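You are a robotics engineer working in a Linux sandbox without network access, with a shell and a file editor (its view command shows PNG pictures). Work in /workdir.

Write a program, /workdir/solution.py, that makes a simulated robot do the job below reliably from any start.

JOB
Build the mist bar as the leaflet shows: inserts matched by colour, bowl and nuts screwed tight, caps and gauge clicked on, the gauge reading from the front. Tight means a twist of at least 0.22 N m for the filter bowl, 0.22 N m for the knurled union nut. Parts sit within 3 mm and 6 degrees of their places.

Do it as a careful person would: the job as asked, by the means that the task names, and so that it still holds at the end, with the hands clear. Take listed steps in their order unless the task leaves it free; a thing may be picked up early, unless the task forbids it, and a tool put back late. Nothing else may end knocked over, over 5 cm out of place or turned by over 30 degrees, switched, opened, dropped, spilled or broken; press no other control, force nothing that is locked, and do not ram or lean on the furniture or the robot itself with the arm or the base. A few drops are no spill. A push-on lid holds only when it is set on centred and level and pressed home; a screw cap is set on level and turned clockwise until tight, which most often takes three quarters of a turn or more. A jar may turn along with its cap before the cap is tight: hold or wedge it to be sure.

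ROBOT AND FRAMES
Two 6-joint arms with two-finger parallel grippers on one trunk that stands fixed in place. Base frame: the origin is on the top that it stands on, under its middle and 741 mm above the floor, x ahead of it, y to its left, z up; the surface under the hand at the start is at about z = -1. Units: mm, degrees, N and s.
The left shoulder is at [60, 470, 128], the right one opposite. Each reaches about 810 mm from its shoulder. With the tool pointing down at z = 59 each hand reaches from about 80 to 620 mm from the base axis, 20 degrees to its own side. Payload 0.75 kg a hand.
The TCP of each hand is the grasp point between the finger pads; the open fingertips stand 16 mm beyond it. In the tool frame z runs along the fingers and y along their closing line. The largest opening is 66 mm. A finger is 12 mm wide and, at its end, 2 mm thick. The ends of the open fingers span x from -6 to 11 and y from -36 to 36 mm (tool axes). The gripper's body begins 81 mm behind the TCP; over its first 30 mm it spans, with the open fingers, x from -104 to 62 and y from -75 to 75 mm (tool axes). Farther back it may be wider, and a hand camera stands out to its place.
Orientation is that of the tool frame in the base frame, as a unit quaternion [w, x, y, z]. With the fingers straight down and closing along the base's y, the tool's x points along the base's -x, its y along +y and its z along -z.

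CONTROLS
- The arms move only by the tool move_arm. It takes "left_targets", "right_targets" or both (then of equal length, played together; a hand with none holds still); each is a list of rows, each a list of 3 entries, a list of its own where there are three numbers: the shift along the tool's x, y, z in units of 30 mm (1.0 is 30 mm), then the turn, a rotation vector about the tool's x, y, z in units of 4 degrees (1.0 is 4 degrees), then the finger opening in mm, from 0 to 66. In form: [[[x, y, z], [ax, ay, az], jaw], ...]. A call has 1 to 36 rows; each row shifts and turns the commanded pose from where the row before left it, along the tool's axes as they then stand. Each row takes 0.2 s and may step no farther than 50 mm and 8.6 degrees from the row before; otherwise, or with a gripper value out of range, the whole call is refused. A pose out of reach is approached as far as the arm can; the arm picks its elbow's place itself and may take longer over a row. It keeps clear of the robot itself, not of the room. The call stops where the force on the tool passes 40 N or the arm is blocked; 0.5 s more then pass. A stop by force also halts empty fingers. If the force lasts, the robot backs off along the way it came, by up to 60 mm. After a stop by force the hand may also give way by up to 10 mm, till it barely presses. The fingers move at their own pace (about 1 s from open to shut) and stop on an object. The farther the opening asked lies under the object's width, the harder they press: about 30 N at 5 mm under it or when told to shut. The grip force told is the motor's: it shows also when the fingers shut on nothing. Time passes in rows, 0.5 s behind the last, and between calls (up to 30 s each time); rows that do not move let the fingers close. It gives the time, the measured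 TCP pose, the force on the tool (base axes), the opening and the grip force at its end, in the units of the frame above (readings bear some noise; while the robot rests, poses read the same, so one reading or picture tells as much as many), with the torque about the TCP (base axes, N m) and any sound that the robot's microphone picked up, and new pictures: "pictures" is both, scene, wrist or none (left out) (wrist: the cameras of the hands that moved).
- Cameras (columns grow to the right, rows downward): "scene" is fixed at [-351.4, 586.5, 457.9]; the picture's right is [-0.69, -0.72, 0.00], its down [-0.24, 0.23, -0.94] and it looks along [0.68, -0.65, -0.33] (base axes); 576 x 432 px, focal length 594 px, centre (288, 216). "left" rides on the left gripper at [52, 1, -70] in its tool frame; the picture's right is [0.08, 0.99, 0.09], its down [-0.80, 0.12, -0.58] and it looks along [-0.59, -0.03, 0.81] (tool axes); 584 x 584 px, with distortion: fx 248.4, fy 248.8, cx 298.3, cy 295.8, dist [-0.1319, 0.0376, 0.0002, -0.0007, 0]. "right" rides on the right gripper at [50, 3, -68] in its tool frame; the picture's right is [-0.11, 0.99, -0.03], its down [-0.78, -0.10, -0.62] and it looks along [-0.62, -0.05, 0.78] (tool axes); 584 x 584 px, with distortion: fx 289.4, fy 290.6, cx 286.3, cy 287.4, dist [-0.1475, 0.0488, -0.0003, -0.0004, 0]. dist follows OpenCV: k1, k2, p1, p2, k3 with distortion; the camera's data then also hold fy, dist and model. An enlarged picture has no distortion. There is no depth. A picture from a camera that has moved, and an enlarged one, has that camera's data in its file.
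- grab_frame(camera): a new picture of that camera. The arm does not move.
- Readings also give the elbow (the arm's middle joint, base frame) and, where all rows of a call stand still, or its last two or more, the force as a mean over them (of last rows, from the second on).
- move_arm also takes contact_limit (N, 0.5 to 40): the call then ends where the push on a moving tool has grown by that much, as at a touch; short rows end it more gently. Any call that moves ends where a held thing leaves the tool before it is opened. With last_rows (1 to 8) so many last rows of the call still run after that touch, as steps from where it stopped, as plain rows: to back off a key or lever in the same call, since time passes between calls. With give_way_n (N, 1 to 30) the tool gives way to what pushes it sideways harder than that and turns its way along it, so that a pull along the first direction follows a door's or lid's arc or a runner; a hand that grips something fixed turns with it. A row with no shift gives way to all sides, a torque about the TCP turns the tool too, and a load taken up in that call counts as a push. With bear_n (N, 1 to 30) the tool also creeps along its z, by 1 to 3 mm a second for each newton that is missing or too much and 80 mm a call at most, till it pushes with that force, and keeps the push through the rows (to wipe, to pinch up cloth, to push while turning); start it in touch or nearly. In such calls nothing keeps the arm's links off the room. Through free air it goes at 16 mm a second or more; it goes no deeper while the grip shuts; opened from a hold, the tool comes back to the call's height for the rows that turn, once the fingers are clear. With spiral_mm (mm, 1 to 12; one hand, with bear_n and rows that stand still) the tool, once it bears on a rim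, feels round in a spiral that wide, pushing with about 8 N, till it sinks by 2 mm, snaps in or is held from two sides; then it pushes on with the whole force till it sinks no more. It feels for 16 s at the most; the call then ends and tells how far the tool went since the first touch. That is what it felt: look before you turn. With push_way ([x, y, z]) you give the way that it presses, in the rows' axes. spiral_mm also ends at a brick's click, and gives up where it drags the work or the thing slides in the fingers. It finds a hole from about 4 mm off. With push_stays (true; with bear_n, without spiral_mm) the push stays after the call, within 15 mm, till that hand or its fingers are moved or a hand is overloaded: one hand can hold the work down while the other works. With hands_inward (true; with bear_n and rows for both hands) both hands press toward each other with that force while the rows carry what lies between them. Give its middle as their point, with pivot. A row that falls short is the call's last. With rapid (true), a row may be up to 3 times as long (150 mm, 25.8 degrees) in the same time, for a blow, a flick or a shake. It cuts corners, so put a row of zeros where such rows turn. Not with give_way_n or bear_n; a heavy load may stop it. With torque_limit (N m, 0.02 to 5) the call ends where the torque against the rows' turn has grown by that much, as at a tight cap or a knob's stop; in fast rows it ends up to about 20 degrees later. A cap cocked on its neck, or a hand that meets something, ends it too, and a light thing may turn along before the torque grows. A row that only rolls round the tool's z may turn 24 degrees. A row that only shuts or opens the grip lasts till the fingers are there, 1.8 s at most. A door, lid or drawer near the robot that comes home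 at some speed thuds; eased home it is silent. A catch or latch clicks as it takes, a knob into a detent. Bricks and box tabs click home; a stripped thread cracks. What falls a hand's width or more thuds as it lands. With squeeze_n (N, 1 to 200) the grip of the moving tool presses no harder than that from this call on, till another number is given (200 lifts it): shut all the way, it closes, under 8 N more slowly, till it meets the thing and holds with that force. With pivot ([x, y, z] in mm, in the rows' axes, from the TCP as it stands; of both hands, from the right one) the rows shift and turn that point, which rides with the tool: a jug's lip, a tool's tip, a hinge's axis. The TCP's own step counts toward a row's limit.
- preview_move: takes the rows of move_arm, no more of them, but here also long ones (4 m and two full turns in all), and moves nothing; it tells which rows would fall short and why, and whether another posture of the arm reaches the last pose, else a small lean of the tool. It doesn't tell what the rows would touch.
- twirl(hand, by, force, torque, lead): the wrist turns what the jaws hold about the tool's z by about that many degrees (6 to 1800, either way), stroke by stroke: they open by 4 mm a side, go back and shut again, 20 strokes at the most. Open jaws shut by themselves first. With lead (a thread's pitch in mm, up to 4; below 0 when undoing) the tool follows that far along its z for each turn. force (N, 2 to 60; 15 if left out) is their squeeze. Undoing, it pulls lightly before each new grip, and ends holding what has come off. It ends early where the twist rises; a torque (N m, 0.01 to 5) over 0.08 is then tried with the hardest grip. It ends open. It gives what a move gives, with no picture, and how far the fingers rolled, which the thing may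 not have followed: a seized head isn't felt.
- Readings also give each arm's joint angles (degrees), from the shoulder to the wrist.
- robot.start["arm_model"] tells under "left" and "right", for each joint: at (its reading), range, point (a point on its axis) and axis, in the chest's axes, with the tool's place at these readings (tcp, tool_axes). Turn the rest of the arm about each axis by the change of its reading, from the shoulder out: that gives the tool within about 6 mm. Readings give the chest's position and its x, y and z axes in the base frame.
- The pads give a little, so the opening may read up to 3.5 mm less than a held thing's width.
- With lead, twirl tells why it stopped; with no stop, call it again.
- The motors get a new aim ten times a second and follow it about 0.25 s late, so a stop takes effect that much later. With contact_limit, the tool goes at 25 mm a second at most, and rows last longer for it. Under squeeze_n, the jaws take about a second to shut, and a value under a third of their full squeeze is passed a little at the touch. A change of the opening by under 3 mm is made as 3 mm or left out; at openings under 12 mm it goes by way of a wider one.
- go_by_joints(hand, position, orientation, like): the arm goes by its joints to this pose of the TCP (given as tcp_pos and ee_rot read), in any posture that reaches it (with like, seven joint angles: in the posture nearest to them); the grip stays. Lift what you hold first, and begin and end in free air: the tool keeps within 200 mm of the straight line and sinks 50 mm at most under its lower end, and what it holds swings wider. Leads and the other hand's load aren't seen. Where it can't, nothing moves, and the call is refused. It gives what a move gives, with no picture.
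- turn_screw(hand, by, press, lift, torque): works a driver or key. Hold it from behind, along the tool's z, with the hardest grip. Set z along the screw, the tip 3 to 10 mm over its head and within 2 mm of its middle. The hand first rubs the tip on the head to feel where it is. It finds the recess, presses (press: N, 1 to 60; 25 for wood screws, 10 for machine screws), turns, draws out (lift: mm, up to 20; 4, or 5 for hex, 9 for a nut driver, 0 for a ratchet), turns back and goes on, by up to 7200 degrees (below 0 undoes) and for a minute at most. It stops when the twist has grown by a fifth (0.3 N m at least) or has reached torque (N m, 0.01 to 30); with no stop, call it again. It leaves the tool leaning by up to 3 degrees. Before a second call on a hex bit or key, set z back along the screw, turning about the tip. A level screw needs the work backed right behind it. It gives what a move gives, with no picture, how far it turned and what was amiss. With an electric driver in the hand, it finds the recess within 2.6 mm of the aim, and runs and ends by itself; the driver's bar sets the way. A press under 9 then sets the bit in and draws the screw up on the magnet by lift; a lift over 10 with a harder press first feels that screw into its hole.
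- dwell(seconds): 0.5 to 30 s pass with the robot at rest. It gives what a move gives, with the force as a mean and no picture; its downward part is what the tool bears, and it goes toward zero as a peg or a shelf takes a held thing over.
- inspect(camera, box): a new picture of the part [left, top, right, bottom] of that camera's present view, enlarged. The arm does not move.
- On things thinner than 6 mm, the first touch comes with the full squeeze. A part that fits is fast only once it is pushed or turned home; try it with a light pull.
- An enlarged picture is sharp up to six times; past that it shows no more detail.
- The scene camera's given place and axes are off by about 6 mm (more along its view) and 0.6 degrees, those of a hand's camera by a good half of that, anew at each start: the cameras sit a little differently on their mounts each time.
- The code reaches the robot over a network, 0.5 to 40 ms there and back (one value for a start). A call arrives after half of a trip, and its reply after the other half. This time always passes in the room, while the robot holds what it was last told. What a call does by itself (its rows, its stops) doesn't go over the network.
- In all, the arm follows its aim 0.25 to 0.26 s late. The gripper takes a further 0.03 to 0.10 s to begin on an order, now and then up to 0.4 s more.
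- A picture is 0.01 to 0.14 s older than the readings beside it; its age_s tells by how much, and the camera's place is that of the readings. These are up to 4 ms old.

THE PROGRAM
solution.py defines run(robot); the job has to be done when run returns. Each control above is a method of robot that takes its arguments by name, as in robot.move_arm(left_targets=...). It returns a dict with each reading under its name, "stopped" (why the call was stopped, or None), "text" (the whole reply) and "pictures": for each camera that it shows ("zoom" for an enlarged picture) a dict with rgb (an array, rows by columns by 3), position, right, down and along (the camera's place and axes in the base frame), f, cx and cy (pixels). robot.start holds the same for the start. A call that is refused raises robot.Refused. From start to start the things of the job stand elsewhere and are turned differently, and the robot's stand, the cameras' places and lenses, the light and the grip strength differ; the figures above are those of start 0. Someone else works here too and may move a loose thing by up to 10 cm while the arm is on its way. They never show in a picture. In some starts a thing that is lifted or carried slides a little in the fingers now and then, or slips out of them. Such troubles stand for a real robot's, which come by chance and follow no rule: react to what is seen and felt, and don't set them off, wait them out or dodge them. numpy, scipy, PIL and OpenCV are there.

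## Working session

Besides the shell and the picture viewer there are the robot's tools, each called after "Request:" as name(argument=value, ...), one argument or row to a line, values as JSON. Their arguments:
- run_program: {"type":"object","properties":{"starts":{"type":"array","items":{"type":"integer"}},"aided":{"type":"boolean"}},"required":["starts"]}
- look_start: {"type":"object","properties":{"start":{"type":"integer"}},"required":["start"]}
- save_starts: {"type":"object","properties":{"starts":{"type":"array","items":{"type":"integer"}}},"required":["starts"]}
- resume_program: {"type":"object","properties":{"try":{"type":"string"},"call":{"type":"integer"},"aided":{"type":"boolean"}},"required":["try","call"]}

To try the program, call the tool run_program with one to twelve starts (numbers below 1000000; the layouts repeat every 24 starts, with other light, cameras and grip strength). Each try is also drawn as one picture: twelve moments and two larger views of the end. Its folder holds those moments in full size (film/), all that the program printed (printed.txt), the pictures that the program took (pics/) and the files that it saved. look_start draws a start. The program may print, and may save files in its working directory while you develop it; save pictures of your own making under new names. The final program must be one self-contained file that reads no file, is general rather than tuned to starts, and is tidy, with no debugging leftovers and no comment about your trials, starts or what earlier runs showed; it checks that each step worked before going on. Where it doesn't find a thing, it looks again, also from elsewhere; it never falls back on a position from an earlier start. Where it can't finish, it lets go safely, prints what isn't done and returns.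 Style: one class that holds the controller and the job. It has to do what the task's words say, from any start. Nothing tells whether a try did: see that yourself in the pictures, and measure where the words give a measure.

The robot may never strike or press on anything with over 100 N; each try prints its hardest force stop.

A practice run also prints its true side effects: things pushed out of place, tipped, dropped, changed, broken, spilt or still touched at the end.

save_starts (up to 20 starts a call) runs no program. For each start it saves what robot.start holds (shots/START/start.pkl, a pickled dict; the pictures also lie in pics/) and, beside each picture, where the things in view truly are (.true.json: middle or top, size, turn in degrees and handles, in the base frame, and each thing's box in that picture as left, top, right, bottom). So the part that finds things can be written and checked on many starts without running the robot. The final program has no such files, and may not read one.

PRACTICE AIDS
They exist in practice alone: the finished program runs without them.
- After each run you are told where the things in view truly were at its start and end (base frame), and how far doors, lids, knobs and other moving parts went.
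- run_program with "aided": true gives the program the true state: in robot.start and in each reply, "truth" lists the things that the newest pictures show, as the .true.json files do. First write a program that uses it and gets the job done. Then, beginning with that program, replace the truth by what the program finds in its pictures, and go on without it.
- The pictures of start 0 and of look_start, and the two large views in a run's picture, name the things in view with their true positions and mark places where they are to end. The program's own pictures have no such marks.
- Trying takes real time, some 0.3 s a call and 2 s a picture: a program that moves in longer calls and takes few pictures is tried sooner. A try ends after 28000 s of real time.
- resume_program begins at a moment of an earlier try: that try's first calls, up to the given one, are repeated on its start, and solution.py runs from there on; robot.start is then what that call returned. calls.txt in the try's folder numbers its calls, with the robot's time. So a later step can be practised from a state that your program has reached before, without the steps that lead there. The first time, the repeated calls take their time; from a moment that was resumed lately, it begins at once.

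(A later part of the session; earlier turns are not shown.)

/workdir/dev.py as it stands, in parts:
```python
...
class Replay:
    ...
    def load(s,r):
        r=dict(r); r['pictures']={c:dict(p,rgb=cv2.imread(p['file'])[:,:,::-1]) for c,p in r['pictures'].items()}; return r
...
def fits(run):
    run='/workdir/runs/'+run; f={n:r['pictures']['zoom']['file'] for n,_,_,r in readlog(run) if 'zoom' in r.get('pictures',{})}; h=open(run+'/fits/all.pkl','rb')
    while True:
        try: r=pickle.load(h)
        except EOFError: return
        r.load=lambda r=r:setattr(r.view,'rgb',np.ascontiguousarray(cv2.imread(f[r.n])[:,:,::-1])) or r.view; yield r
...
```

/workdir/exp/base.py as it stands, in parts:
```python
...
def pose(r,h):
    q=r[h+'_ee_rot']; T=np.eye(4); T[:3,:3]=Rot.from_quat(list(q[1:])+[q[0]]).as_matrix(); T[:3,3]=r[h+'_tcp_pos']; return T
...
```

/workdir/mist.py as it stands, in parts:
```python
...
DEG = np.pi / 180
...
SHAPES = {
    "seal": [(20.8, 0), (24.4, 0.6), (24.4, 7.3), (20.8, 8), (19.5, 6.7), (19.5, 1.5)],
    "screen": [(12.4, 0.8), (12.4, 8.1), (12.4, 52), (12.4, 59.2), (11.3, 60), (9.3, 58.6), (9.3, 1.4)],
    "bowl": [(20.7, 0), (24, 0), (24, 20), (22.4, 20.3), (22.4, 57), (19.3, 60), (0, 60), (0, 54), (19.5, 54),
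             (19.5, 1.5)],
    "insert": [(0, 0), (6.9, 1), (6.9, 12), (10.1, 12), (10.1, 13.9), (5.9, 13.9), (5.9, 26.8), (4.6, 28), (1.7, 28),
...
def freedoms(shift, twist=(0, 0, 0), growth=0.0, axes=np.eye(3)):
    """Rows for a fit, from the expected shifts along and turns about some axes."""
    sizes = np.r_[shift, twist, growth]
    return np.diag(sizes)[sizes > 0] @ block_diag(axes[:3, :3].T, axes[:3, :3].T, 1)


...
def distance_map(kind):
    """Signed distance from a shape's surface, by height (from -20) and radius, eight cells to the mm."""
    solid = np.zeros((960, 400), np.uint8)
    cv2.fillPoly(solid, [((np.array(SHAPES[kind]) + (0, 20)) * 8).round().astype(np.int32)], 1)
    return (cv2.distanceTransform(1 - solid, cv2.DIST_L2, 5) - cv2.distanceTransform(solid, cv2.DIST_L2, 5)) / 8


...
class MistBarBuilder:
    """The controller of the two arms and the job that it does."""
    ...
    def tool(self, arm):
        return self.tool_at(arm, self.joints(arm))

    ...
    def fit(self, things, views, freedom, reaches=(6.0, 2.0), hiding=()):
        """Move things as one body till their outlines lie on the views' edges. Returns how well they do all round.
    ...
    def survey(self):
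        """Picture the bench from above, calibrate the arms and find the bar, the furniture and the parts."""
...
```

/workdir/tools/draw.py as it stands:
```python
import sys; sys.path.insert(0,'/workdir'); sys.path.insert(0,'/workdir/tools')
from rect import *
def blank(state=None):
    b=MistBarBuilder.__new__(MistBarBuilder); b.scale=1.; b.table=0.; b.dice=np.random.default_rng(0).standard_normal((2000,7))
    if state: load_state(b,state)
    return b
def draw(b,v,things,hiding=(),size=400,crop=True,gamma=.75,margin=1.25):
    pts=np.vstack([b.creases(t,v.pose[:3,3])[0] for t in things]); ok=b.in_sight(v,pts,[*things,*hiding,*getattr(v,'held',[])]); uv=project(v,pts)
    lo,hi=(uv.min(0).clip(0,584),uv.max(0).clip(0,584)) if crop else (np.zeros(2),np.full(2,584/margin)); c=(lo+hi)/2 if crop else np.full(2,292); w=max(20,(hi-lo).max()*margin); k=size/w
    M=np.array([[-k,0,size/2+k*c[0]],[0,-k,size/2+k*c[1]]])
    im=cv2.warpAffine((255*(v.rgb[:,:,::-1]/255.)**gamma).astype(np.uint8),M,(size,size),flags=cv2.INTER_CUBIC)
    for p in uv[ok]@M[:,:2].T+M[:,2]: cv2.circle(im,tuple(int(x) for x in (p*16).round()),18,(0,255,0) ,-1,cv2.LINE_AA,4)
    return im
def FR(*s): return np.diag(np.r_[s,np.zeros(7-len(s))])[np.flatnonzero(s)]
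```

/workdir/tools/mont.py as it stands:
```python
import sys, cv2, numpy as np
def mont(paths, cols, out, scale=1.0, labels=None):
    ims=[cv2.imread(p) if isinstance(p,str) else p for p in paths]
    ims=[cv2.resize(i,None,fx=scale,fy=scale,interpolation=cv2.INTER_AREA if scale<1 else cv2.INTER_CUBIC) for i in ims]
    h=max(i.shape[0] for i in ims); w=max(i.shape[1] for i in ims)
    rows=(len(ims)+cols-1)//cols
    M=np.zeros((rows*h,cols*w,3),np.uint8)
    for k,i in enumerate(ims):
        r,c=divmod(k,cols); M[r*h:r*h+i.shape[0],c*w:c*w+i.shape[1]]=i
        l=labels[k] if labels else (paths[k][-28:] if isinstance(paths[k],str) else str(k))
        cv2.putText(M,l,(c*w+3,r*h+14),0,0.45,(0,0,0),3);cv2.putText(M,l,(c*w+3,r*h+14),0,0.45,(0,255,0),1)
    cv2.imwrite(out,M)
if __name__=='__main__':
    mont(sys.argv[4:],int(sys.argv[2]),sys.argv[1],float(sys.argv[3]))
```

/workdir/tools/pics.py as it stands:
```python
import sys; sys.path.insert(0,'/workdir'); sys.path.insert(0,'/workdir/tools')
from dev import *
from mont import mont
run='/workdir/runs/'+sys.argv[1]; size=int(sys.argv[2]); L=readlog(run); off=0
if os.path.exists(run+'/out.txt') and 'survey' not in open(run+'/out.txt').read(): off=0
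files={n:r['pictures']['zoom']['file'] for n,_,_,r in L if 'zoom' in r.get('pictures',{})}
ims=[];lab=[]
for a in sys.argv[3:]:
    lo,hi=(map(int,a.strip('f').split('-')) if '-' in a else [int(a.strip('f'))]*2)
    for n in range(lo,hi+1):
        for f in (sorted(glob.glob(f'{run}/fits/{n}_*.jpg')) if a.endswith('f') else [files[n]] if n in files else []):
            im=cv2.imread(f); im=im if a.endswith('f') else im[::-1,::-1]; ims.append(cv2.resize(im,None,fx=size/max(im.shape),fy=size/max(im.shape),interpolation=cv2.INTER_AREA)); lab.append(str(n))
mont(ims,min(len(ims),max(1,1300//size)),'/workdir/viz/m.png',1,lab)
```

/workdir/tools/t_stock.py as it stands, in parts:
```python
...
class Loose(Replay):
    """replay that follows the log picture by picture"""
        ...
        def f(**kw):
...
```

Request:
run_program(
  starts=[30,37,42,43,44,45,46,47],
)

```text
start 30: the program ran to its end; ended at 1603 s after 1279 calls; force stops 0; side effects: none; picture: runs/048_start30/film.png
truly, at the start (base frame, mm): filter seal middle [215.0, 345.0, 14.0], turned -40.0 degrees; filter screen middle [433.0, 72.0, 19.0], turned 25.0 degrees; flow insert middle [64.0, -228.0, 14.0], turned -179.0 degrees; riser tube middle [440.0, 16.0, 24.0], turned 151.0 degrees; flow insert middle [130.0, -132.0, 14.0], turned -1.0 degrees; riser tube middle [280.0, -407.0, 24.0], turned 39.0 degrees; flow insert middle [97.0, -180.0, 14.0], turned 125.0 degrees; riser tube middle [395.0, -242.0, 24.0], turned -71.0 degrees; filter bowl middle [288.0, 466.0, 20.0], turned 66.0 degrees; pressure gauge middle [352.0, 269.0, 9.0], turned -81.0 degrees; knurled union nut middle [232.0, -198.0, 10.0], turned 154.0 degrees; mist cap middle [172.0, -167.0, 10.0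], turned 140.0 degrees; knurled union nut middle [182.0, -255.0, 10.0], turned 37.0 degrees; mist cap middle [155.0, -204.0, 10.0], turned 51.0 degrees; knurled union nut middle [147.0, -290.0, 10.0], turned -75.0 degrees; mist cap middle [124.0, -262.0, 10.0], turned -33.0 degrees
truly, at the end (base frame, mm): filter seal middle [278.0, 143.0, 43.0], turned -69.0 degrees; filter screen middle [278.0, 143.0, 68.0], turned 14.0 degrees; riser tube middle [268.0, 18.0, 88.0], turned -48.0 degrees; riser tube middle [258.0, -101.0, 88.0], turned 75.0 degrees; riser tube middle [263.0, -42.0, 88.0], turned -45.0 degrees; filter bowl middle [278.0, 143.0, 75.0], turned -51.0 degrees; pressure gauge middle [272.0, 78.0, 59.0], turned -95.0 degrees; knurled union nut middle [258.0, -101.0, 53.0], turned -18.0 degrees; mist cap middle [268.0, 18.0, 122.0], turned 171.0 degrees; knurled union nut middle [263.0, -41.0, 53.0], turned -156.0 degrees; mist cap middle [263.0, -42.0, 122.0], turned 82.0 degrees; knurled union nut middle [268.0, 18.0, 53.0], turned 58.0 degrees; mist cap middle [258.0, -101.0, 122.0], turned -43.0 degrees; filter parts board middle [271.0, 342.0, 5.0], turned -50.0 degrees; outlet parts board middle [164.0, -227.0, 1.0], turned -125.0 degrees
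Setback: the bowl isn't where it was seen
The mist bar is built.

start 37: the program ran to its end; ended at 1834 s after 1348 calls; force stops 0; side effects: none; picture: runs/048_start37/film.png
truly, at the start (base frame, mm): filter seal middle [296.0, 354.0, 16.0], turned -20.0 degrees; filter screen middle [163.0, 111.0, 4.0], turned -96.0 degrees; flow insert middle [81.0, -279.0, 16.0], turned 92.0 degrees; riser tube middle [362.0, -220.0, 28.0], turned 95.0 degrees; flow insert middle [116.0, -160.0, 16.0], turned 159.0 degrees; riser tube middle [417.0, -174.0, 28.0], turned -123.0 degrees; flow insert middle [99.0, -220.0, 16.0], turned 0.0 degrees; riser tube middle [104.0, -305.0, 11.0], turned 159.0 degrees; filter bowl middle [384.0, 463.0, 16.0], turned 75.0 degrees; pressure gauge middle [334.0, 240.0, 30.0], turned -97.0 degrees; knurled union nut middle [234.0, -206.0, 12.0], turned -31.0 degrees; mist cap middle [171.0, -163.0, 13.0], turned -81.0 degrees; knurled union nut middle [217.0, -265.0, 12.0], turned -45.0 degrees; mist cap middle [145.0, -234.0, 13.0], turned 15.0 degrees; knurled union nut middle [205.0, -316.0, 12.0], turned -29.0 degrees; mist cap middle [157.0, -290.0, 13.0], turned 93.0 degrees
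truly, at the end (base frame, mm): filter seal middle [262.0, 160.0, 47.0], turned -53.0 degrees; filter screen middle [263.0, 160.0, 74.0], turned -156.0 degrees; riser tube middle [219.0, -35.0, 96.0], turned 130.0 degrees; riser tube middle [233.0, 28.0, 96.0], turned -72.0 degrees; riser tube middle [205.0, -97.0, 96.0], turned 4.0 degrees; filter bowl middle [263.0, 160.0, 83.0], turned 134.0 degrees; pressure gauge middle [247.0, 91.0, 65.0], turned -103.0 degrees; knurled union nut middle [233.0, 28.0, 59.0], turned 8.0 degrees; mist cap middle [219.0, -35.0, 133.0], turned -109.0 degrees; knurled union nut middle [219.0, -35.0, 59.0], turned -7.0 degrees; mist cap middle [233.0, 28.0, 133.0], turned -72.0 degrees; knurled union nut middle [205.0, -98.0, 59.0], turned 13.0 degrees; mist cap middle [205.0, -97.0, 133.0], turned 95.0 degrees; filter parts board middle [316.0, 297.0, 7.0], turned -116.0 degrees; thumb nut middle [384.0, 798.0, 101.0], turned -103.0 degrees; outlet parts board middle [184.0, -244.0, 2.0], turned -106.0 degrees
The mist bar is built.

start 42: the program ran to its end; ended at 1728 s after 1387 calls; force stops 0; side effects: none; picture: runs/048_start42/film.png
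truly, at the start (base frame, mm): filter seal middle [433.0, 313.0, 25.0], turned -157.0 degrees; filter screen middle [415.0, 24.0, 31.0], turned 80.0 degrees; flow insert middle [238.0, -425.0, 25.0], turned -137.0 degrees; riser tube middle [411.0, -161.0, 37.0], turned -10.0 degrees; flow insert middle [241.0, -299.0, 25.0], turned 18.0 degrees; riser tube middle [166.0, -228.0, 37.0], turned -180.0 degrees; flow insert middle [223.0, -353.0, 25.0], turned 144.0 degrees; riser tube middle [309.0, -192.0, 9.0], turned -175.0 degrees; filter bowl middle [477.0, 246.0, 42.0], turned -178.0 degrees; pressure gauge middle [410.0, 193.0, 39.0], turned -152.0 degrees; knurled union nut middle [355.0, -300.0, 21.0], turned 71.0 degrees; mist cap middle [294.0, -290.0, 21.0], turned -58.0 degrees; knurled union nut middle [362.0, -375.0, 21.0], turned -102.0 degrees; mist cap middle [290.0, -356.0, 21.0], turned -128.0 degrees; knurled union nut middle [343.0, -425.0, 21.0], turned 70.0 degrees; mist cap middle [295.0, -436.0, 21.0], turned -1.0 degrees
truly, at the end (base frame, mm): filter seal middle [297.0, 92.0, 56.0], turned 167.0 degrees; filter screen middle [297.0, 92.0, 84.0], turned -133.0 degrees; riser tube middle [280.0, -44.0, 106.0], turned 3.0 degrees; flow insert middle [273.0, -109.0, 69.0], turned 36.0 degrees; riser tube middle [266.0, -173.0, 106.0], turned 168.0 degrees; riser tube middle [273.0, -109.0, 106.0], turned 46.0 degrees; filter bowl middle [297.0, 92.0, 92.0], turned -85.0 degrees; pressure gauge middle [288.0, 21.0, 74.0], turned -96.0 degrees; knurled union nut middle [281.0, -44.0, 68.0], turned 1.0 degrees; mist cap middle [280.0, -44.0, 143.0], turned -40.0 degrees; knurled union nut middle [273.0, -108.0, 68.0], turned -153.0 degrees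; mist cap middle [273.0, -109.0, 143.0], turned -100.0 degrees; knurled union nut middle [266.0, -173.0, 68.0], turned -10.0 degrees; mist cap middle [266.0, -173.0, 143.0], turned 47.0 degrees; outlet parts board middle [329.0, -364.0, 11.0], turned -91.0 degrees; filter parts board middle [423.0, 253.0, 16.0], turned -146.0 degrees
The mist bar is built.

start 43: the program ran to its end; ended at 1629 s after 1251 calls; force stops 0; side effects: none; picture: runs/048_start43/film.png
truly, at the start (base frame, mm): filter seal middle [330.0, 315.0, 23.0], turned -44.0 degrees; filter screen middle [350.0, 27.0, 29.0], turned -157.0 degrees; flow insert middle [197.0, -275.0, 23.0], turned 8.0 degrees; riser tube middle [281.0, -22.0, 7.0], turned -65.0 degrees; flow insert middle [203.0, -150.0, 23.0], turned 34.0 degrees; riser tube middle [126.0, 32.0, 34.0], turned -133.0 degrees; flow insert middle [200.0, -213.0, 23.0], turned 154.0 degrees; riser tube middle [53.0, -205.0, 34.0], turned -14.0 degrees; filter bowl middle [290.0, 510.0, 23.0], turned 66.0 degrees; pressure gauge middle [337.0, 193.0, 37.0], turned -113.0 degrees; knurled union nut middle [318.0, -150.0, 19.0], turned -146.0 degrees; mist cap middle [268.0, -147.0, 19.0], turned 127.0 degrees; knurled union nut middle [325.0, -212.0, 19.0], turned -95.0 degrees; mist cap middle [260.0, -204.0, 19.0], turned 165.0 degrees; knurled union nut middle [324.0, -270.0, 19.0], turned 163.0 degrees; mist cap middle [256.0, -287.0, 19.0], turned 81.0 degrees
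truly, at the end (base frame, mm): filter seal middle [212.0, 190.0, 54.0], turned -74.0 degrees; filter screen middle [212.0, 190.0, 82.0], turned -154.0 degrees; riser tube middle [205.0, -11.0, 104.0], turned 142.0 degrees; flow insert middle [205.0, -11.0, 67.0], turned 45.0 degrees; riser tube middle [208.0, 54.0, 104.0], turned -120.0 degrees; riser tube middle [203.0, -76.0, 104.0], turned -40.0 degrees; filter bowl middle [213.0, 190.0, 90.0], turned 43.0 degrees; pressure gauge middle [210.0, 119.0, 72.0], turned -92.0 degrees; knurled union nut middle [208.0, 54.0, 66.0], turned -96.0 degrees; mist cap middle [208.0, 54.0, 141.0], turned -20.0 degrees; knurled union nut middle [205.0, -11.0, 66.0], turned 104.0 degrees; mist cap middle [205.0, -11.0, 141.0], turned -177.0 degrees; knurled union nut middle [203.0, -76.0, 66.0], turned 2.0 degrees; mist cap middle [203.0, -76.0, 141.0], turned 125.0 degrees; filter parts board middle [335.0, 254.0, 13.0], turned -132.0 degrees; outlet parts board middle [289.0, -217.0, 9.0], turned -93.0 degrees
The mist bar is built.

start 44: the program ran to its end; ended at 1666 s after 1300 calls; force stops 0; side effects: none; picture: runs/048_start44/film.png
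truly, at the start (base frame, mm): filter seal middle [285.0, 370.0, 22.0], turned 14.0 degrees; filter screen middle [394.0, -60.0, 28.0], turned -176.0 degrees; flow insert middle [286.0, -323.0, 22.0], turned -45.0 degrees; riser tube middle [251.0, -437.0, 33.0], turned -47.0 degrees; flow insert middle [239.0, -198.0, 22.0], turned -81.0 degrees; riser tube middle [97.0, -255.0, 33.0], turned 132.0 degrees; flow insert middle [265.0, -270.0, 22.0], turned 177.0 degrees; riser tube middle [540.0, -276.0, 33.0], turned -74.0 degrees; filter bowl middle [503.0, 456.0, 22.0], turned 180.0 degrees; pressure gauge middle [440.0, 283.0, 17.0], turned 110.0 degrees; knurled union nut middle [360.0, -144.0, 18.0], turned 18.0 degrees; mist cap middle [297.0, -210.0, 19.0], turned -10.0 degrees; knurled union nut middle [368.0, -220.0, 18.0], turned -155.0 degrees; mist cap middle [325.0, -251.0, 19.0], turned 59.0 degrees; knurled union nut middle [404.0, -294.0, 18.0], turned -69.0 degrees; mist cap middle [329.0, -311.0, 19.0], turned 2.0 degrees
truly, at the end (base frame, mm): filter seal middle [274.0, 153.0, 51.0], turned -16.0 degrees; filter screen middle [275.0, 152.0, 76.0], turned -166.0 degrees; riser tube middle [282.0, -89.0, 95.0], turned 4.0 degrees; flow insert middle [280.0, -30.0, 62.0], turned -74.0 degrees; riser tube middle [280.0, -30.0, 95.0], turned 113.0 degrees; flow insert middle [282.0, -89.0, 62.0], turned -178.0 degrees; riser tube middle [278.0, 29.0, 95.0], turned -42.0 degrees; filter bowl middle [275.0, 153.0, 83.0], turned -140.0 degrees; pressure gauge middle [277.0, 88.0, 67.0], turned -88.0 degrees; knurled union nut middle [278.0, 29.0, 61.0], turned 178.0 degrees; mist cap middle [282.0, -89.0, 129.0], turned 87.0 degrees; knurled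 union nut middle [280.0, -30.0, 61.0], turned -118.0 degrees; mist cap middle [278.0, 29.0, 129.0], turned -64.0 degrees; knurled union nut middle [282.0, -89.0, 61.0], turned -32.0 degrees; mist cap middle [280.0, -30.0, 129.0], turned -31.0 degrees; filter parts board middle [341.0, 352.0, 14.0], turned -65.0 degrees
The mist bar is built.

start 45: the program ran to its end; ended at 1586 s after 1255 calls; force stops 0; side effects: none; picture: runs/048_start45/film.png
truly, at the start (base frame, mm): filter seal middle [267.0, 392.0, 21.0], turned -179.0 degrees; filter screen middle [349.0, 97.0, 27.0], turned -30.0 degrees; flow insert middle [38.0, -187.0, 21.0], turned -102.0 degrees; riser tube middle [360.0, -12.0, 32.0], turned 64.0 degrees; flow insert middle [142.0, -129.0, 21.0], turned 93.0 degrees; riser tube middle [231.0, 18.0, 32.0], turned -129.0 degrees; flow insert middle [90.0, -158.0, 21.0], turned -174.0 degrees; riser tube middle [402.0, -108.0, 32.0], turned -81.0 degrees; filter bowl middle [358.0, 389.0, 37.0], turned 159.0 degrees; pressure gauge middle [332.0, 184.0, 16.0], turned -81.0 degrees; knurled union nut middle [210.0, -234.0, 17.0], turned -158.0 degrees; mist cap middle [168.0, -165.0, 18.0], turned 71.0 degrees; knurled union nut middle [153.0, -267.0, 17.0], turned -159.0 degrees; mist cap middle [125.0, -213.0, 18.0], turned -63.0 degrees; knurled union nut middle [86.0, -287.0, 17.0], turned 59.0 degrees; mist cap middle [55.0, -237.0, 18.0], turned -40.0 degrees
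truly, at the end (base frame, mm): filter seal middle [283.0, 136.0, 51.0], turned 153.0 degrees; filter screen middle [283.0, 135.0, 77.0], turned -35.0 degrees; riser tube middle [253.0, -53.0, 98.0], turned 100.0 degrees; riser tube middle [262.0, 8.0, 98.0], turned 167.0 degrees; riser tube middle [243.0, -114.0, 98.0], turned -83.0 degrees; filter bowl middle [283.0, 135.0, 85.0], turned 112.0 degrees; pressure gauge middle [272.0, 68.0, 68.0], turned -99.0 degrees; knurled union nut middle [243.0, -115.0, 62.0], turned 5.0 degrees; mist cap middle [253.0, -53.0, 133.0], turned 66.0 degrees; knurled union nut middle [253.0, -54.0, 62.0], turned -18.0 degrees; mist cap middle [243.0, -114.0, 133.0], turned -78.0 degrees; knurled union nut middle [262.0, 7.0, 62.0], turned -157.0 degrees; mist cap middle [262.0, 8.0, 133.0], turned -53.0 degrees; filter parts board middle [307.0, 351.0, 12.0], turned -92.0 degrees; thumb nut middle [368.0, 787.0, 102.0], turned -99.0 degrees; pump cover middle [376.0, 840.0, 84.0], turned -99.0 degrees
The mist bar is built.

start 46: the program ran to its end; ended at 1421 s after 1158 calls; force stops 0; side effects: none; picture: runs/048_start46/film.png
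truly, at the start (base frame, mm): filter seal middle [263.0, -264.0, 17.0], turned -125.0 degrees; filter screen middle [15.0, -178.0, 22.0], turned -5.0 degrees; flow insert middle [373.0, 125.0, 17.0], turned -170.0 degrees; riser tube middle [117.0, 298.0, 27.0], turned -42.0 degrees; flow insert middle [281.0, 61.0, 17.0], turned -37.0 degrees; riser tube middle [98.0, 153.0, 27.0], turned 56.0 degrees; flow insert middle [327.0, 93.0, 17.0], turned 116.0 degrees; riser tube middle [-11.0, 116.0, 27.0], turned 153.0 degrees; filter bowl middle [190.0, -290.0, 32.0], turned -126.0 degrees; pressure gauge middle [172.0, -204.0, 29.0], turned -48.0 degrees; knurled union nut middle [217.0, 155.0, 13.0], turned -94.0 degrees; mist cap middle [252.0, 109.0, 13.0], turned -155.0 degrees; knurled union nut middle [256.0, 176.0, 13.0], turned 179.0 degrees; mist cap middle [291.0, 133.0, 13.0], turned 7.0 degrees; knurled union nut middle [322.0, 209.0, 13.0], turned 34.0 degrees; mist cap middle [338.0, 164.0, 13.0], turned -42.0 degrees
truly, at the end (base frame, mm): filter seal middle [112.0, -130.0, 45.0], turned -89.0 degrees; flow insert middle [140.0, -12.0, 56.0], turned 167.0 degrees; riser tube middle [167.0, 100.0, 89.0], turned -53.0 degrees; flow insert middle [154.0, 45.0, 56.0], turned -59.0 degrees; riser tube middle [154.0, 45.0, 89.0], turned 43.0 degrees; flow insert middle [167.0, 100.0, 56.0], turned 94.0 degrees; riser tube middle [140.0, -12.0, 89.0], turned 77.0 degrees; filter bowl middle [112.0, -130.0, 76.0], turned 66.0 degrees; pressure gauge middle [127.0, -68.0, 61.0], turned 77.0 degrees; knurled union nut middle [168.0, 101.0, 55.0], turned -157.0 degrees; mist cap middle [154.0, 45.0, 122.0], turned -154.0 degrees; knurled union nut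 middle [154.0, 44.0, 55.0], turned 143.0 degrees; mist cap middle [140.0, -12.0, 122.0], turned 39.0 degrees; knurled union nut middle [140.0, -12.0, 55.0], turned 22.0 degrees; mist cap middle [167.0, 100.0, 122.0], turned -101.0 degrees; filter parts board middle [216.0, -234.0, 8.0], turned 101.0 degrees
Setback: the screen isn't where it was seen
The mist bar is built.

start 47: the program ran to its end; ended at 1423 s after 1121 calls; force stops 0; side effects: none; picture: runs/048_start47/film.png
truly, at the start (base frame, mm): filter seal middle [193.0, 294.0, 16.0], turned -80.0 degrees; filter screen middle [472.0, 270.0, 23.0], turned 166.0 degrees; flow insert middle [330.0, -436.0, 16.0], turned -128.0 degrees; riser tube middle [196.0, -435.0, 28.0], turned -73.0 degrees; flow insert middle [290.0, -314.0, 16.0], turned -58.0 degrees; riser tube middle [439.0, -233.0, 39.0], turned -29.0 degrees; flow insert middle [310.0, -375.0, 16.0], turned 29.0 degrees; riser tube middle [56.0, -321.0, 28.0], turned -2.0 degrees; filter bowl middle [290.0, 263.0, 27.0], turned 7.0 degrees; pressure gauge middle [319.0, 90.0, 11.0], turned -178.0 degrees; knurled union nut middle [400.0, -272.0, 12.0], turned -29.0 degrees; mist cap middle [358.0, -271.0, 12.0], turned -38.0 degrees; knurled union nut middle [434.0, -334.0, 12.0], turned 131.0 degrees; mist cap middle [365.0, -347.0, 12.0], turned 36.0 degrees; knurled union nut middle [442.0, -389.0, 12.0], turned 28.0 degrees; mist cap middle [380.0, -428.0, 12.0], turned 90.0 degrees
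truly, at the end (base frame, mm): filter seal middle [276.0, 36.0, 48.0], turned -88.0 degrees; filter screen middle [276.0, 35.0, 76.0], turned 132.0 degrees; riser tube middle [284.0, -237.0, 99.0], turned -47.0 degrees; riser tube middle [280.0, -104.0, 99.0], turned -5.0 degrees; riser tube middle [282.0, -171.0, 99.0], turned -51.0 degrees; filter bowl middle [276.0, 35.0, 85.0], turned 105.0 degrees; pressure gauge middle [278.0, -38.0, 67.0], turned -89.0 degrees; knurled union nut middle [280.0, -104.0, 60.0], turned -61.0 degrees; mist cap middle [280.0, -104.0, 137.0], turned -2.0 degrees; knurled union nut middle [282.0, -171.0, 60.0], turned 87.0 degrees; mist cap middle [282.0, -171.0, 137.0], turned 72.0 degrees; knurled union nut middle [284.0, -237.0, 60.0], turned -2.0 degrees; mist cap middle [284.0, -237.0, 137.0], turned 136.0 degrees; thumb nut middle [239.0, 678.0, 104.0], turned -88.0 degrees; outlet parts board middle [397.0, -347.0, 2.0], turned -72.0 degrees; pump cover middle [238.0, 736.0, 84.0], turned -88.0 degrees
The mist bar is built.
```

```bash
cd /workdir
python3 tools/sum.py 048 | sed -E 's/[0-9]+ snap; //g; s/[0-9]+ fitted nut [^;]*; //g' | cut -c1-900; python3 tools/tent.py d 048
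```

```text
== 048_start30 sea0@61x3 scr0@138 bow0@183 bow0@186 ins2@342 ins3@379 ins4@410 ris2@443 ris3@485 ris4@520 nut2@549 nut3@743 nut4@927 cap2@1103x3 cap3@1167x2 cap4@1210 gau1@1246
   61 stock 16 ['bowl 283,469,18 t78']; scale 0.965; 148 uns reach_down 0.9,-1.4,0.5; 185 locate bow 0.03 d0.0,0.0,0.0 r0.0,0.0 #0 NO; 
   185 SETBACK bow0 "the bowl isn't where it was seen"); 186 recovered ['seal', 'screen']; 192 stock 1 ['bowl 462,342,19 t0']; 337 T bow0 130/0.38 132/0.47 drift 1.0; 738 T nut2 40/0.37 42/0.51 drift 0.7; 922 T nut3 28/0.40 30/0.44 drift 0.7; 1094 T nut4 92/0.22 95/0.16 drift 0.9; 1098 T nut4 0/-0.05 10/0.54 drift 0.9; 1130 grip cap 0.71 d0.0,0.0,-0.3 r0.0,-3.5 #0; 1279 END 0 1468s clock 1603.0
== 048_start37 sea0@69x3 scr0@135x2 bow0@203 ins2@376 ins3@408 ins4@435 ris2@465 ris3@527 ris4@559x3 nut2@628 nut3@792 nut4@980 cap2@1170x2 cap3@1225x2 cap4@1270x2 gau1@1313
   63 conf cap 0.59; 66 conf bowl 0.59; 69 stock 16 missing ['riser'] ['screen 163,114,5 t91', 'bowl 384,465,13 t93']; scale 1.043; 371 T bow0 0/0.00 10/0.58 drift 1.0; 495 stock 1 ['riser 105,-303,11 t88']; 561 locate ris 0.52 d-0.1,0.4,-0.2 r0.0,-3.3 #0; 580 locate ris 0.60 d1.3,0.2,-2.2 r0.1,10.2 #0; 787 T nut2 178/0.45 179/0.49 drift 0.8; 975 T nut3 66/0.36 68/0.49 drift 0.8; 1165 T nut4 76/0.35 78/0.44 drift 0.7; 1348 END 0 1675s clock 1834.4
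== 048_start42 sea0@61 scr0@116 bow0@158 ins2@349 ins3@383 ins4@421 ris2@457 ris3@489x2 ris4@547 nut2@580 nut3@786 nut4@970 cap2@1197x2 cap3@1249 cap4@1280 gau1@1315x2
   61 stock 16 ['riser 310,-195,14 t94']; scale 1.055; 90 fitted sea 0.69 d-0.1,-0.4,-1.7 r3.5,0.3 #0; 116 fitted sea 0.64 d0.1,0.0,0.3 r-3.2,-0.6 #0; 344 T bow0 130/0.40 132/0.49 drift 1.5; 781 T nut2 82/0.38 84/0.52 drift 1.1; 965 T nut3 213/0.43 215/0.47 drift 2.3; 1192 T nut4 23/0.09 34/0.46 drift 0.6; 1333 grip gau 0.55 d0.7,-0.0,4.8 r0.0,1.0 #1; 1387 END 0 1537s clock 1728.0
== 048_start43 sea0@61x3 scr0@144 bow0@191 ins2@351 ins3@393 ins4@423 ris2@453 ris3@484x2 ris4@539 nut2@575 nut3@735 nut4@920 cap2@1067x2 cap3@1112 cap4@1145x2 gau1@1194x2
   61 stock 16 ['bowl 288,511,24 t93', 'riser 283,-20,10 t88']; scale 1.054; 117 fitted sea 0.68 d0.0,-0.0,-1.9 r3.2,-0.9 #0; 144 fitted sea 0.65 d-0.5,0.0,0.1 r-3.3,0.6 #0; 346 T bow0 118/0.41 120/0.47 drift 1.2; 486 locate ris 0.59 d0.0,-1.1,0.4 r-0.7,4.5 #0; 730 T nut2 40/0.45 42/0.47 drift 0.9; 915 T nut3 32/0.39 34/0.46 drift 0.7; 1062 T nut4 203/0.13 213/0.48 drift 0.9; 1251 END 0 1460s clock 1629.3
== 048_start44 sea0@107x3 scr0@183 bow0@220 ins2@358 ins3@394 ins4@428 ris2@462 ris3@500 ris4@530 nut2@567 nut3@733 nut4@897 cap2@1078x2 cap3@1134x2 cap4@1187x2 gau1@1246x2
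   107 stock 16 ['bowl 500,456,28 t92']; scale 0.953; 140 uns reach_down 3.0,-1.1,1.4; 143 grip sea 0.68 d-3.2,0.5,0.4 r0.3,-1.0 #0; 353 T bow0 179/0.05 188/0.77 drift 0.7; 532 locate ris 0.55 d0.4,0.2,2.7 r0.0,0.0 #0; 601 uns pass_onto 0.3,-1.0,-2.9; 728 T nut2 34/0.40 36/0.45 drift 1.1; 874 T nut3 93/0.17 95/0.12 drift 0.9; 892 T nut3 32/0.41 34/0.48 drift 0.9; 963 uns screw 1.1,1.9,2.5; 1062 T nut4 83/0.13 85/0.09 drift 0.8; 1073 T nut4 16/0.05 26/0.51 drift 0.7; 1300 END 0 1477s clock 1666.2
== 048_start45 sea0@63 scr0@109 bow0@150 ins2@298x2 ins3@341 ins4@367 ris2@399 ris3@441 ris4@474 nut2@505 nut3@677 nut4@865 cap2@1062x2 cap3@1113x2 cap4@1162x2 gau1@1203x2
   63 conf seal 0.72; 63 stock 16 []; scale 1.001; 293 T bow0 131/0.12 141/0.52 drift 1.1; 310 uns reach_down -0.2,-1.9,-1.0; 672 T nut2 58/0.45 60/0.53 drift 0.8; 712 grip nut 0.45 d0.9,0.1,-0.6 r-0.1,10.1 #1; 860 T nut3 64/0.35 66/0.45 drift 0.5; 1057 T nut4 52/0.41 54/0.47 drift 0.7; 1255 END 0 1460s clock 1585.9
== 048_start46 sea0@66 scr0@121 scr0@126 bow0@179 ins2@331 ins3@361 ins4@396 ris2@430 ris3@466 ris4@501 nut2@534 nut3@684 nut4@851 cap2@1008x2 cap3@1061 cap4@1088x2 gau1@1128
   64 conf seal 0.69; 66 conf gauge 0.70; 66 stock 16 []; scale 0.932; 123 locate scr 0.46 d-4.8,-0.8,-3.6 r0.8,-14.3 #1; 
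   125 SETBACK scr0 "the screen isn't where it was seen"); 126 recovered ['seal']; 136 conf screen 0.32; 142 stock 1 ['screen 14,-175,27 t0']; 144 locate scr 0.29 d0.3,-0.6,1.2 r0.0,0.0 #0; 226 fitted bow 0.50 d0.0,-0.9,2.8 r-0.7,-0.2 #0; 326 T bow0 176/0.15 186/0.68 drift 2.9; 343 neck por 0.49 d-1.3,-0.4,2.9 r0.0,0.0; 371 neck por 0.50 d-0.9,-0.1,2.7 r0.0,0.0; 679 T nut2 102/0.29 104/0.38 drift 1.2; 846 T nut3 79/0.32 80/0.45 drift 1.1; 1003 T nut4 47/0.16 57/0.46 drift 0.6; 1018 uns reach_down 1.0,-1.8,1.9; 1158 END 0 1308s clock 1420.5
== 048_start47 sea0@64x3 scr0@146 bow0@184 ins2@320 ins3@349 ins4@386 ris2@415 ris3@445 ris4@484 nut2@515 nut3@652 nut4@792 cap2@939 cap3@973x2 cap4@1022x2 gau1@1065x2
   64 conf seal 0.72; 64 stock 16 ['bowl 287,262,25 t93']; scale 1.077; 112 fitted sea 0.64 d0.0,0.1,-2.0 r4.1,0.6 #0; 146 fitted sea 0.63 d0.4,0.1,-0.1 r-4.4,-0.4 #0; 315 T bow0 191/0.13 201/0.57 drift 1.1; 647 T nut2 143/0.13 153/0.47 drift 2.0; 787 T nut3 87/0.42 89/0.47 drift 0.8; 934 T nut4 21/0.43 23/0.54 drift 1.4; 1121 END 0 1243s clock 1423.4
```

View /workdir/viz/m.png

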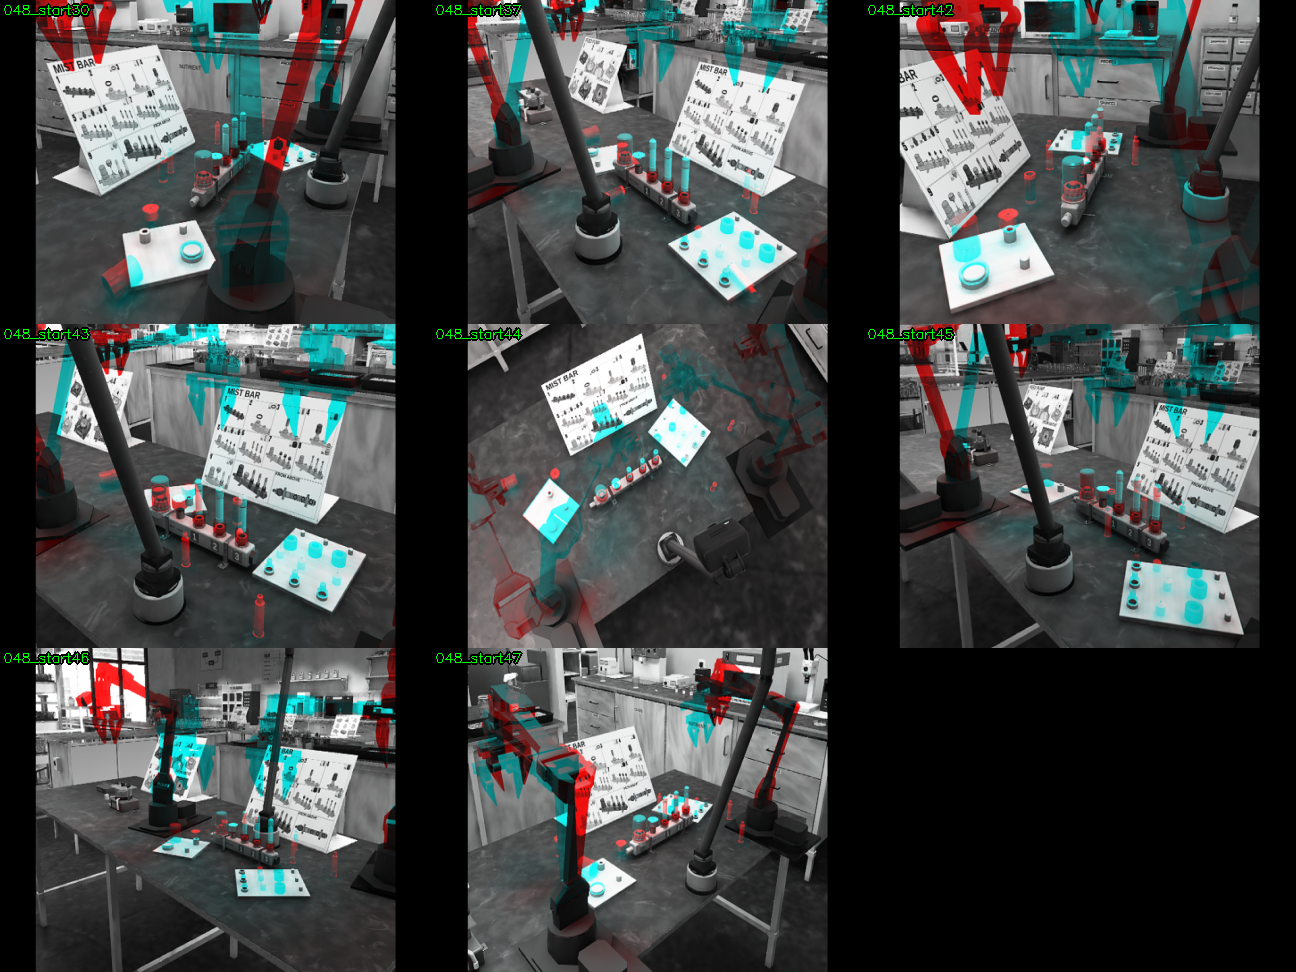

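```bash
cd /workdir && grep -E "^(12[1-9]|1[3-7][0-9]) " runs/048_start46/out.txt | cut -c1-150 | head -30; python3 tools/pics.py 048_start46 260 123f 125f 136f 144f 144; cat > /tmp/a.py <<'EOF'
import sys; sys.path.insert(0,'/workdir/tools')
from t_stock import *
b=MistBarBuilder(Loose('/workdir/runs/048_start44'))
for name in ('calibrate','find_bar','adjust_bundle','fit'):
    def wrap(f,name=name):
        def g(*a):
            r=f(*a); print(name,r,len(b.landmarks),b.table,b.scale); return r
        return g
    setattr(b,name,wrap(getattr(b,name)))
b.find_furniture=lambda v:sys.exit()
b.survey()
EOF
python3 /tmp/a.py
```

```text
121   fitted seal 0.58 d -0.4,-0.5,0.6 r -1.4,0.5 at 110.4,-127.8,42.9 #0 [0.58,0.59]
121 STEP screen 0 209s
121   plan right 0  0s
123   locate screen 0.46 d -4.8,-0.8,-3.6 r 0.8,-14.3 at 12.7,-164.1,2.9 #1 [0.30,0.46,0.40 0.36]
123   plan right 0  0s
125   locate screen 0.40 d 0.0,0.0,0.0 r 0.0,0.0 at 12.7,-164.1,2.9 #4 [0.20,0.28,0.23 0.40] NO
125 SETBACK RuntimeError("the screen isn't where it was seen")
126 recovered ['seal']
126 STEP screen 0 216s
134   confirm screen 0.28 d 0.0,0.0,0.0 r 0.0,0.0 at 13.3,-175.5,-2.1 #5 [0.27,0.27,0.28 0.31] NO
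136   confirm screen 0.32 d 0.0,0.0,0.0 r 0.0,0.0 at 176.8,-171.5,14.5 #10 [0.23,0.18,0.02 0.32] NO
136 stock 1 missing ['screen'] []
142 stock 1 missing [] ['screen 14,-175,27 t0']
142   plan right 0  0s
144   locate screen 0.29 d 0.3,-0.6,1.2 r 0.0,0.0 at 14.3,-175.5,-1.8 #0 [0.29,0.40,0.36 0.32]
148   shut -0.9 13.2
150   grip screen 0.42 d -0.4,0.1,1.1 r -0.7,-0.2 at 14.1,-174.3,41.6 #0 [0.42,0.42,0.42]
152   neck filter 0.41 d 0.2,-0.1,-0.6 r 0.0,0.0 at 110.3,-128.3,-1.6 
153   grip screen 0.37 d -0.0,0.1,0.0 r -0.0,0.0 at 112.6,-93.4,88.4 #0 [0.37,0.36,0.33 0.38]
156   grip screen 0.45 d 0.0,0.0,0.0 r 0.0,0.0 at 110.9,-128.8,72.3 #0 [0.45,0.45,0.45]
175   press 26.2/2 22.5/4 20.0/4 18.7/5 17.5/6 15.8/4 14.0/7 12.8/8 11.4/6 10.1/7 9.3/6 5.6/7 2.4/7 -1.1/8 -1.4/6 -2.0/15 -2.4/20 -2.5/-1 xy 0.5,-0.1
179   fitted screen 0.48 d 1.0,-0.3,1.1 r -0.9,0.9 at 110.0,-129.8,43.9 #0 [0.48,0.48]
179 STEP bowl 0 278s
179   plan right 0  0s
adjust_bundle 0.20467833125043552 371 0.0 1.0
adjust_bundle 0.21467206743128275 402 0.0 1.0
calibrate 0.21467206743128275 402 0.0 1.0
find_bar False 402 2.4816967237978855 1.0
adjust_bundle 0.28583491872774386 1429 2.4816967237978855 1.0
calibrate 0.28583491872774386 1429 2.4816967237978855 1.0
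fit 0.4253158680724269 1429 2.882247473768163 0.9529973481407435
fit 0.2292073036011033 1429 2.882247473768163 0.9473693186317422
find_bar True 1429 2.882247473768163 0.9529973481407435
```

View /workdir/viz/m.png

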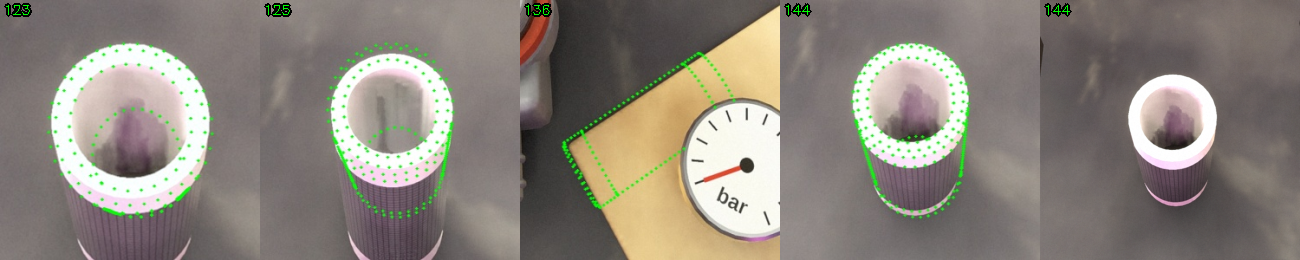

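```bash
cd /workdir && cat > /tmp/a.py <<'EOF'
import sys; sys.path.insert(0,'/workdir/tools')
from label import *
import mist
b=blank('/workdir/runs/048_start46/s121.pkl'); D=[]
for run in sorted(glob.glob('/workdir/runs/04[68]_*')):
    run=run.split('/')[-1]
    if not os.path.exists(f'/workdir/runs/{run}/fits'): continue
    for r in fits(run):
        if r.things[0].kind=='screen' and r.who in('locate','grip','fitted') and (r.things[0].pose[2,2]>.99 or abs(r.things[0].pose[2,2])<.3): r.load(); r.run=run; D.append(r)
print(len(D))
def ev(prof,tilt=0,sel=D):
    SHAPES['screen']=prof; distance_map.cache_clear(); S=[]
    for r in sel:
        b.scale=r.scale; t=Record(kind='screen',pose=r.things[0].pose); S.append((b.fit([t],[r.view],freedoms((2,2,2),(tilt,tilt,0),axes=t.pose),(3,1.3),r.hiding),*(np.cross(r.things[0].pose[:3,2],t.pose[:3,2])@r.view.tool[:3,:2]/DEG)))
    return np.array(S)
P0=SHAPES['screen']; loc=[r for r in D if r.who=='locate']
A,B=ev(P0,0,loc),ev(P0,1.5*DEG,loc)
print(' '.join(f'{r.run[-2:]}:{a[0]:.2f}>{c[0]:.2f}({c[1]:.1f},{c[2]:.1f})' for r,a,c in zip(loc,A,B)))
sel=loc+[r for r in D if r.who!='locate'][::4]; p=np.array(P0); best=ev(P0,DEG,sel)[:,0].mean(); print(best)
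for rnd in range(2):
  for i in range(len(p)):
    for j,st in ((0,.3),(1,.8)):
        for s in (st,-st):
            q=p.copy(); q[i,j]+=s; sc=ev([tuple(x) for x in q],DEG,sel)[:,0].mean()
            if sc>best+.001: best,p=sc,q; break
  print(round(best,3),p.round(1).tolist(),flush=True)
print(F(ev([tuple(x) for x in p],DEG,loc)[:,0],2))
EOF
python3 /tmp/a.py
```

```text
35
31:0.44>0.46(0.1,0.1) 33:0.36>0.39(0.2,-0.1) 34:0.47>0.48(0.2,0.9) 35:0.41>0.44(-0.3,-0.2) 36:0.39>0.40(0.0,-0.0) 39:0.48>0.48(-0.0,0.1) 40:0.41>0.44(0.3,0.1) 74:0.39>0.43(-0.3,0.1) 77:0.42>0.43(-0.1,-0.0) 30:0.43>0.47(0.2,-0.1) 37:0.56>0.56(0.0,0.0) 37:0.33>0.44(0.8,0.5) 42:0.45>0.48(0.2,0.1) 43:0.47>0.48(0.2,-0.0) 44:0.42>0.50(-0.5,-0.3) 45:0.46>0.46(0.0,0.0) 46:0.29>0.40(-0.9,-0.5) 47:0.40>0.44(0.2,0.3)
0.4648137449275714
0.548 [[12.4, 1.6], [12.4, 8.1], [12.7, 52.0], [12.4, 59.2], [11.6, 60.8], [9.3, 58.6], [9.3, 2.2]]
0.548 [[12.4, 1.6], [12.4, 8.1], [12.7, 52.0], [12.4, 59.2], [11.6, 60.8], [9.3, 58.6], [9.3, 2.2]]
0.58,0.46,0.58,0.56,0.51,0.59,0.52,0.51,0.52,0.58,0.44,0.54,0.61,0.60,0.56,0.56,0.47,0.52
```

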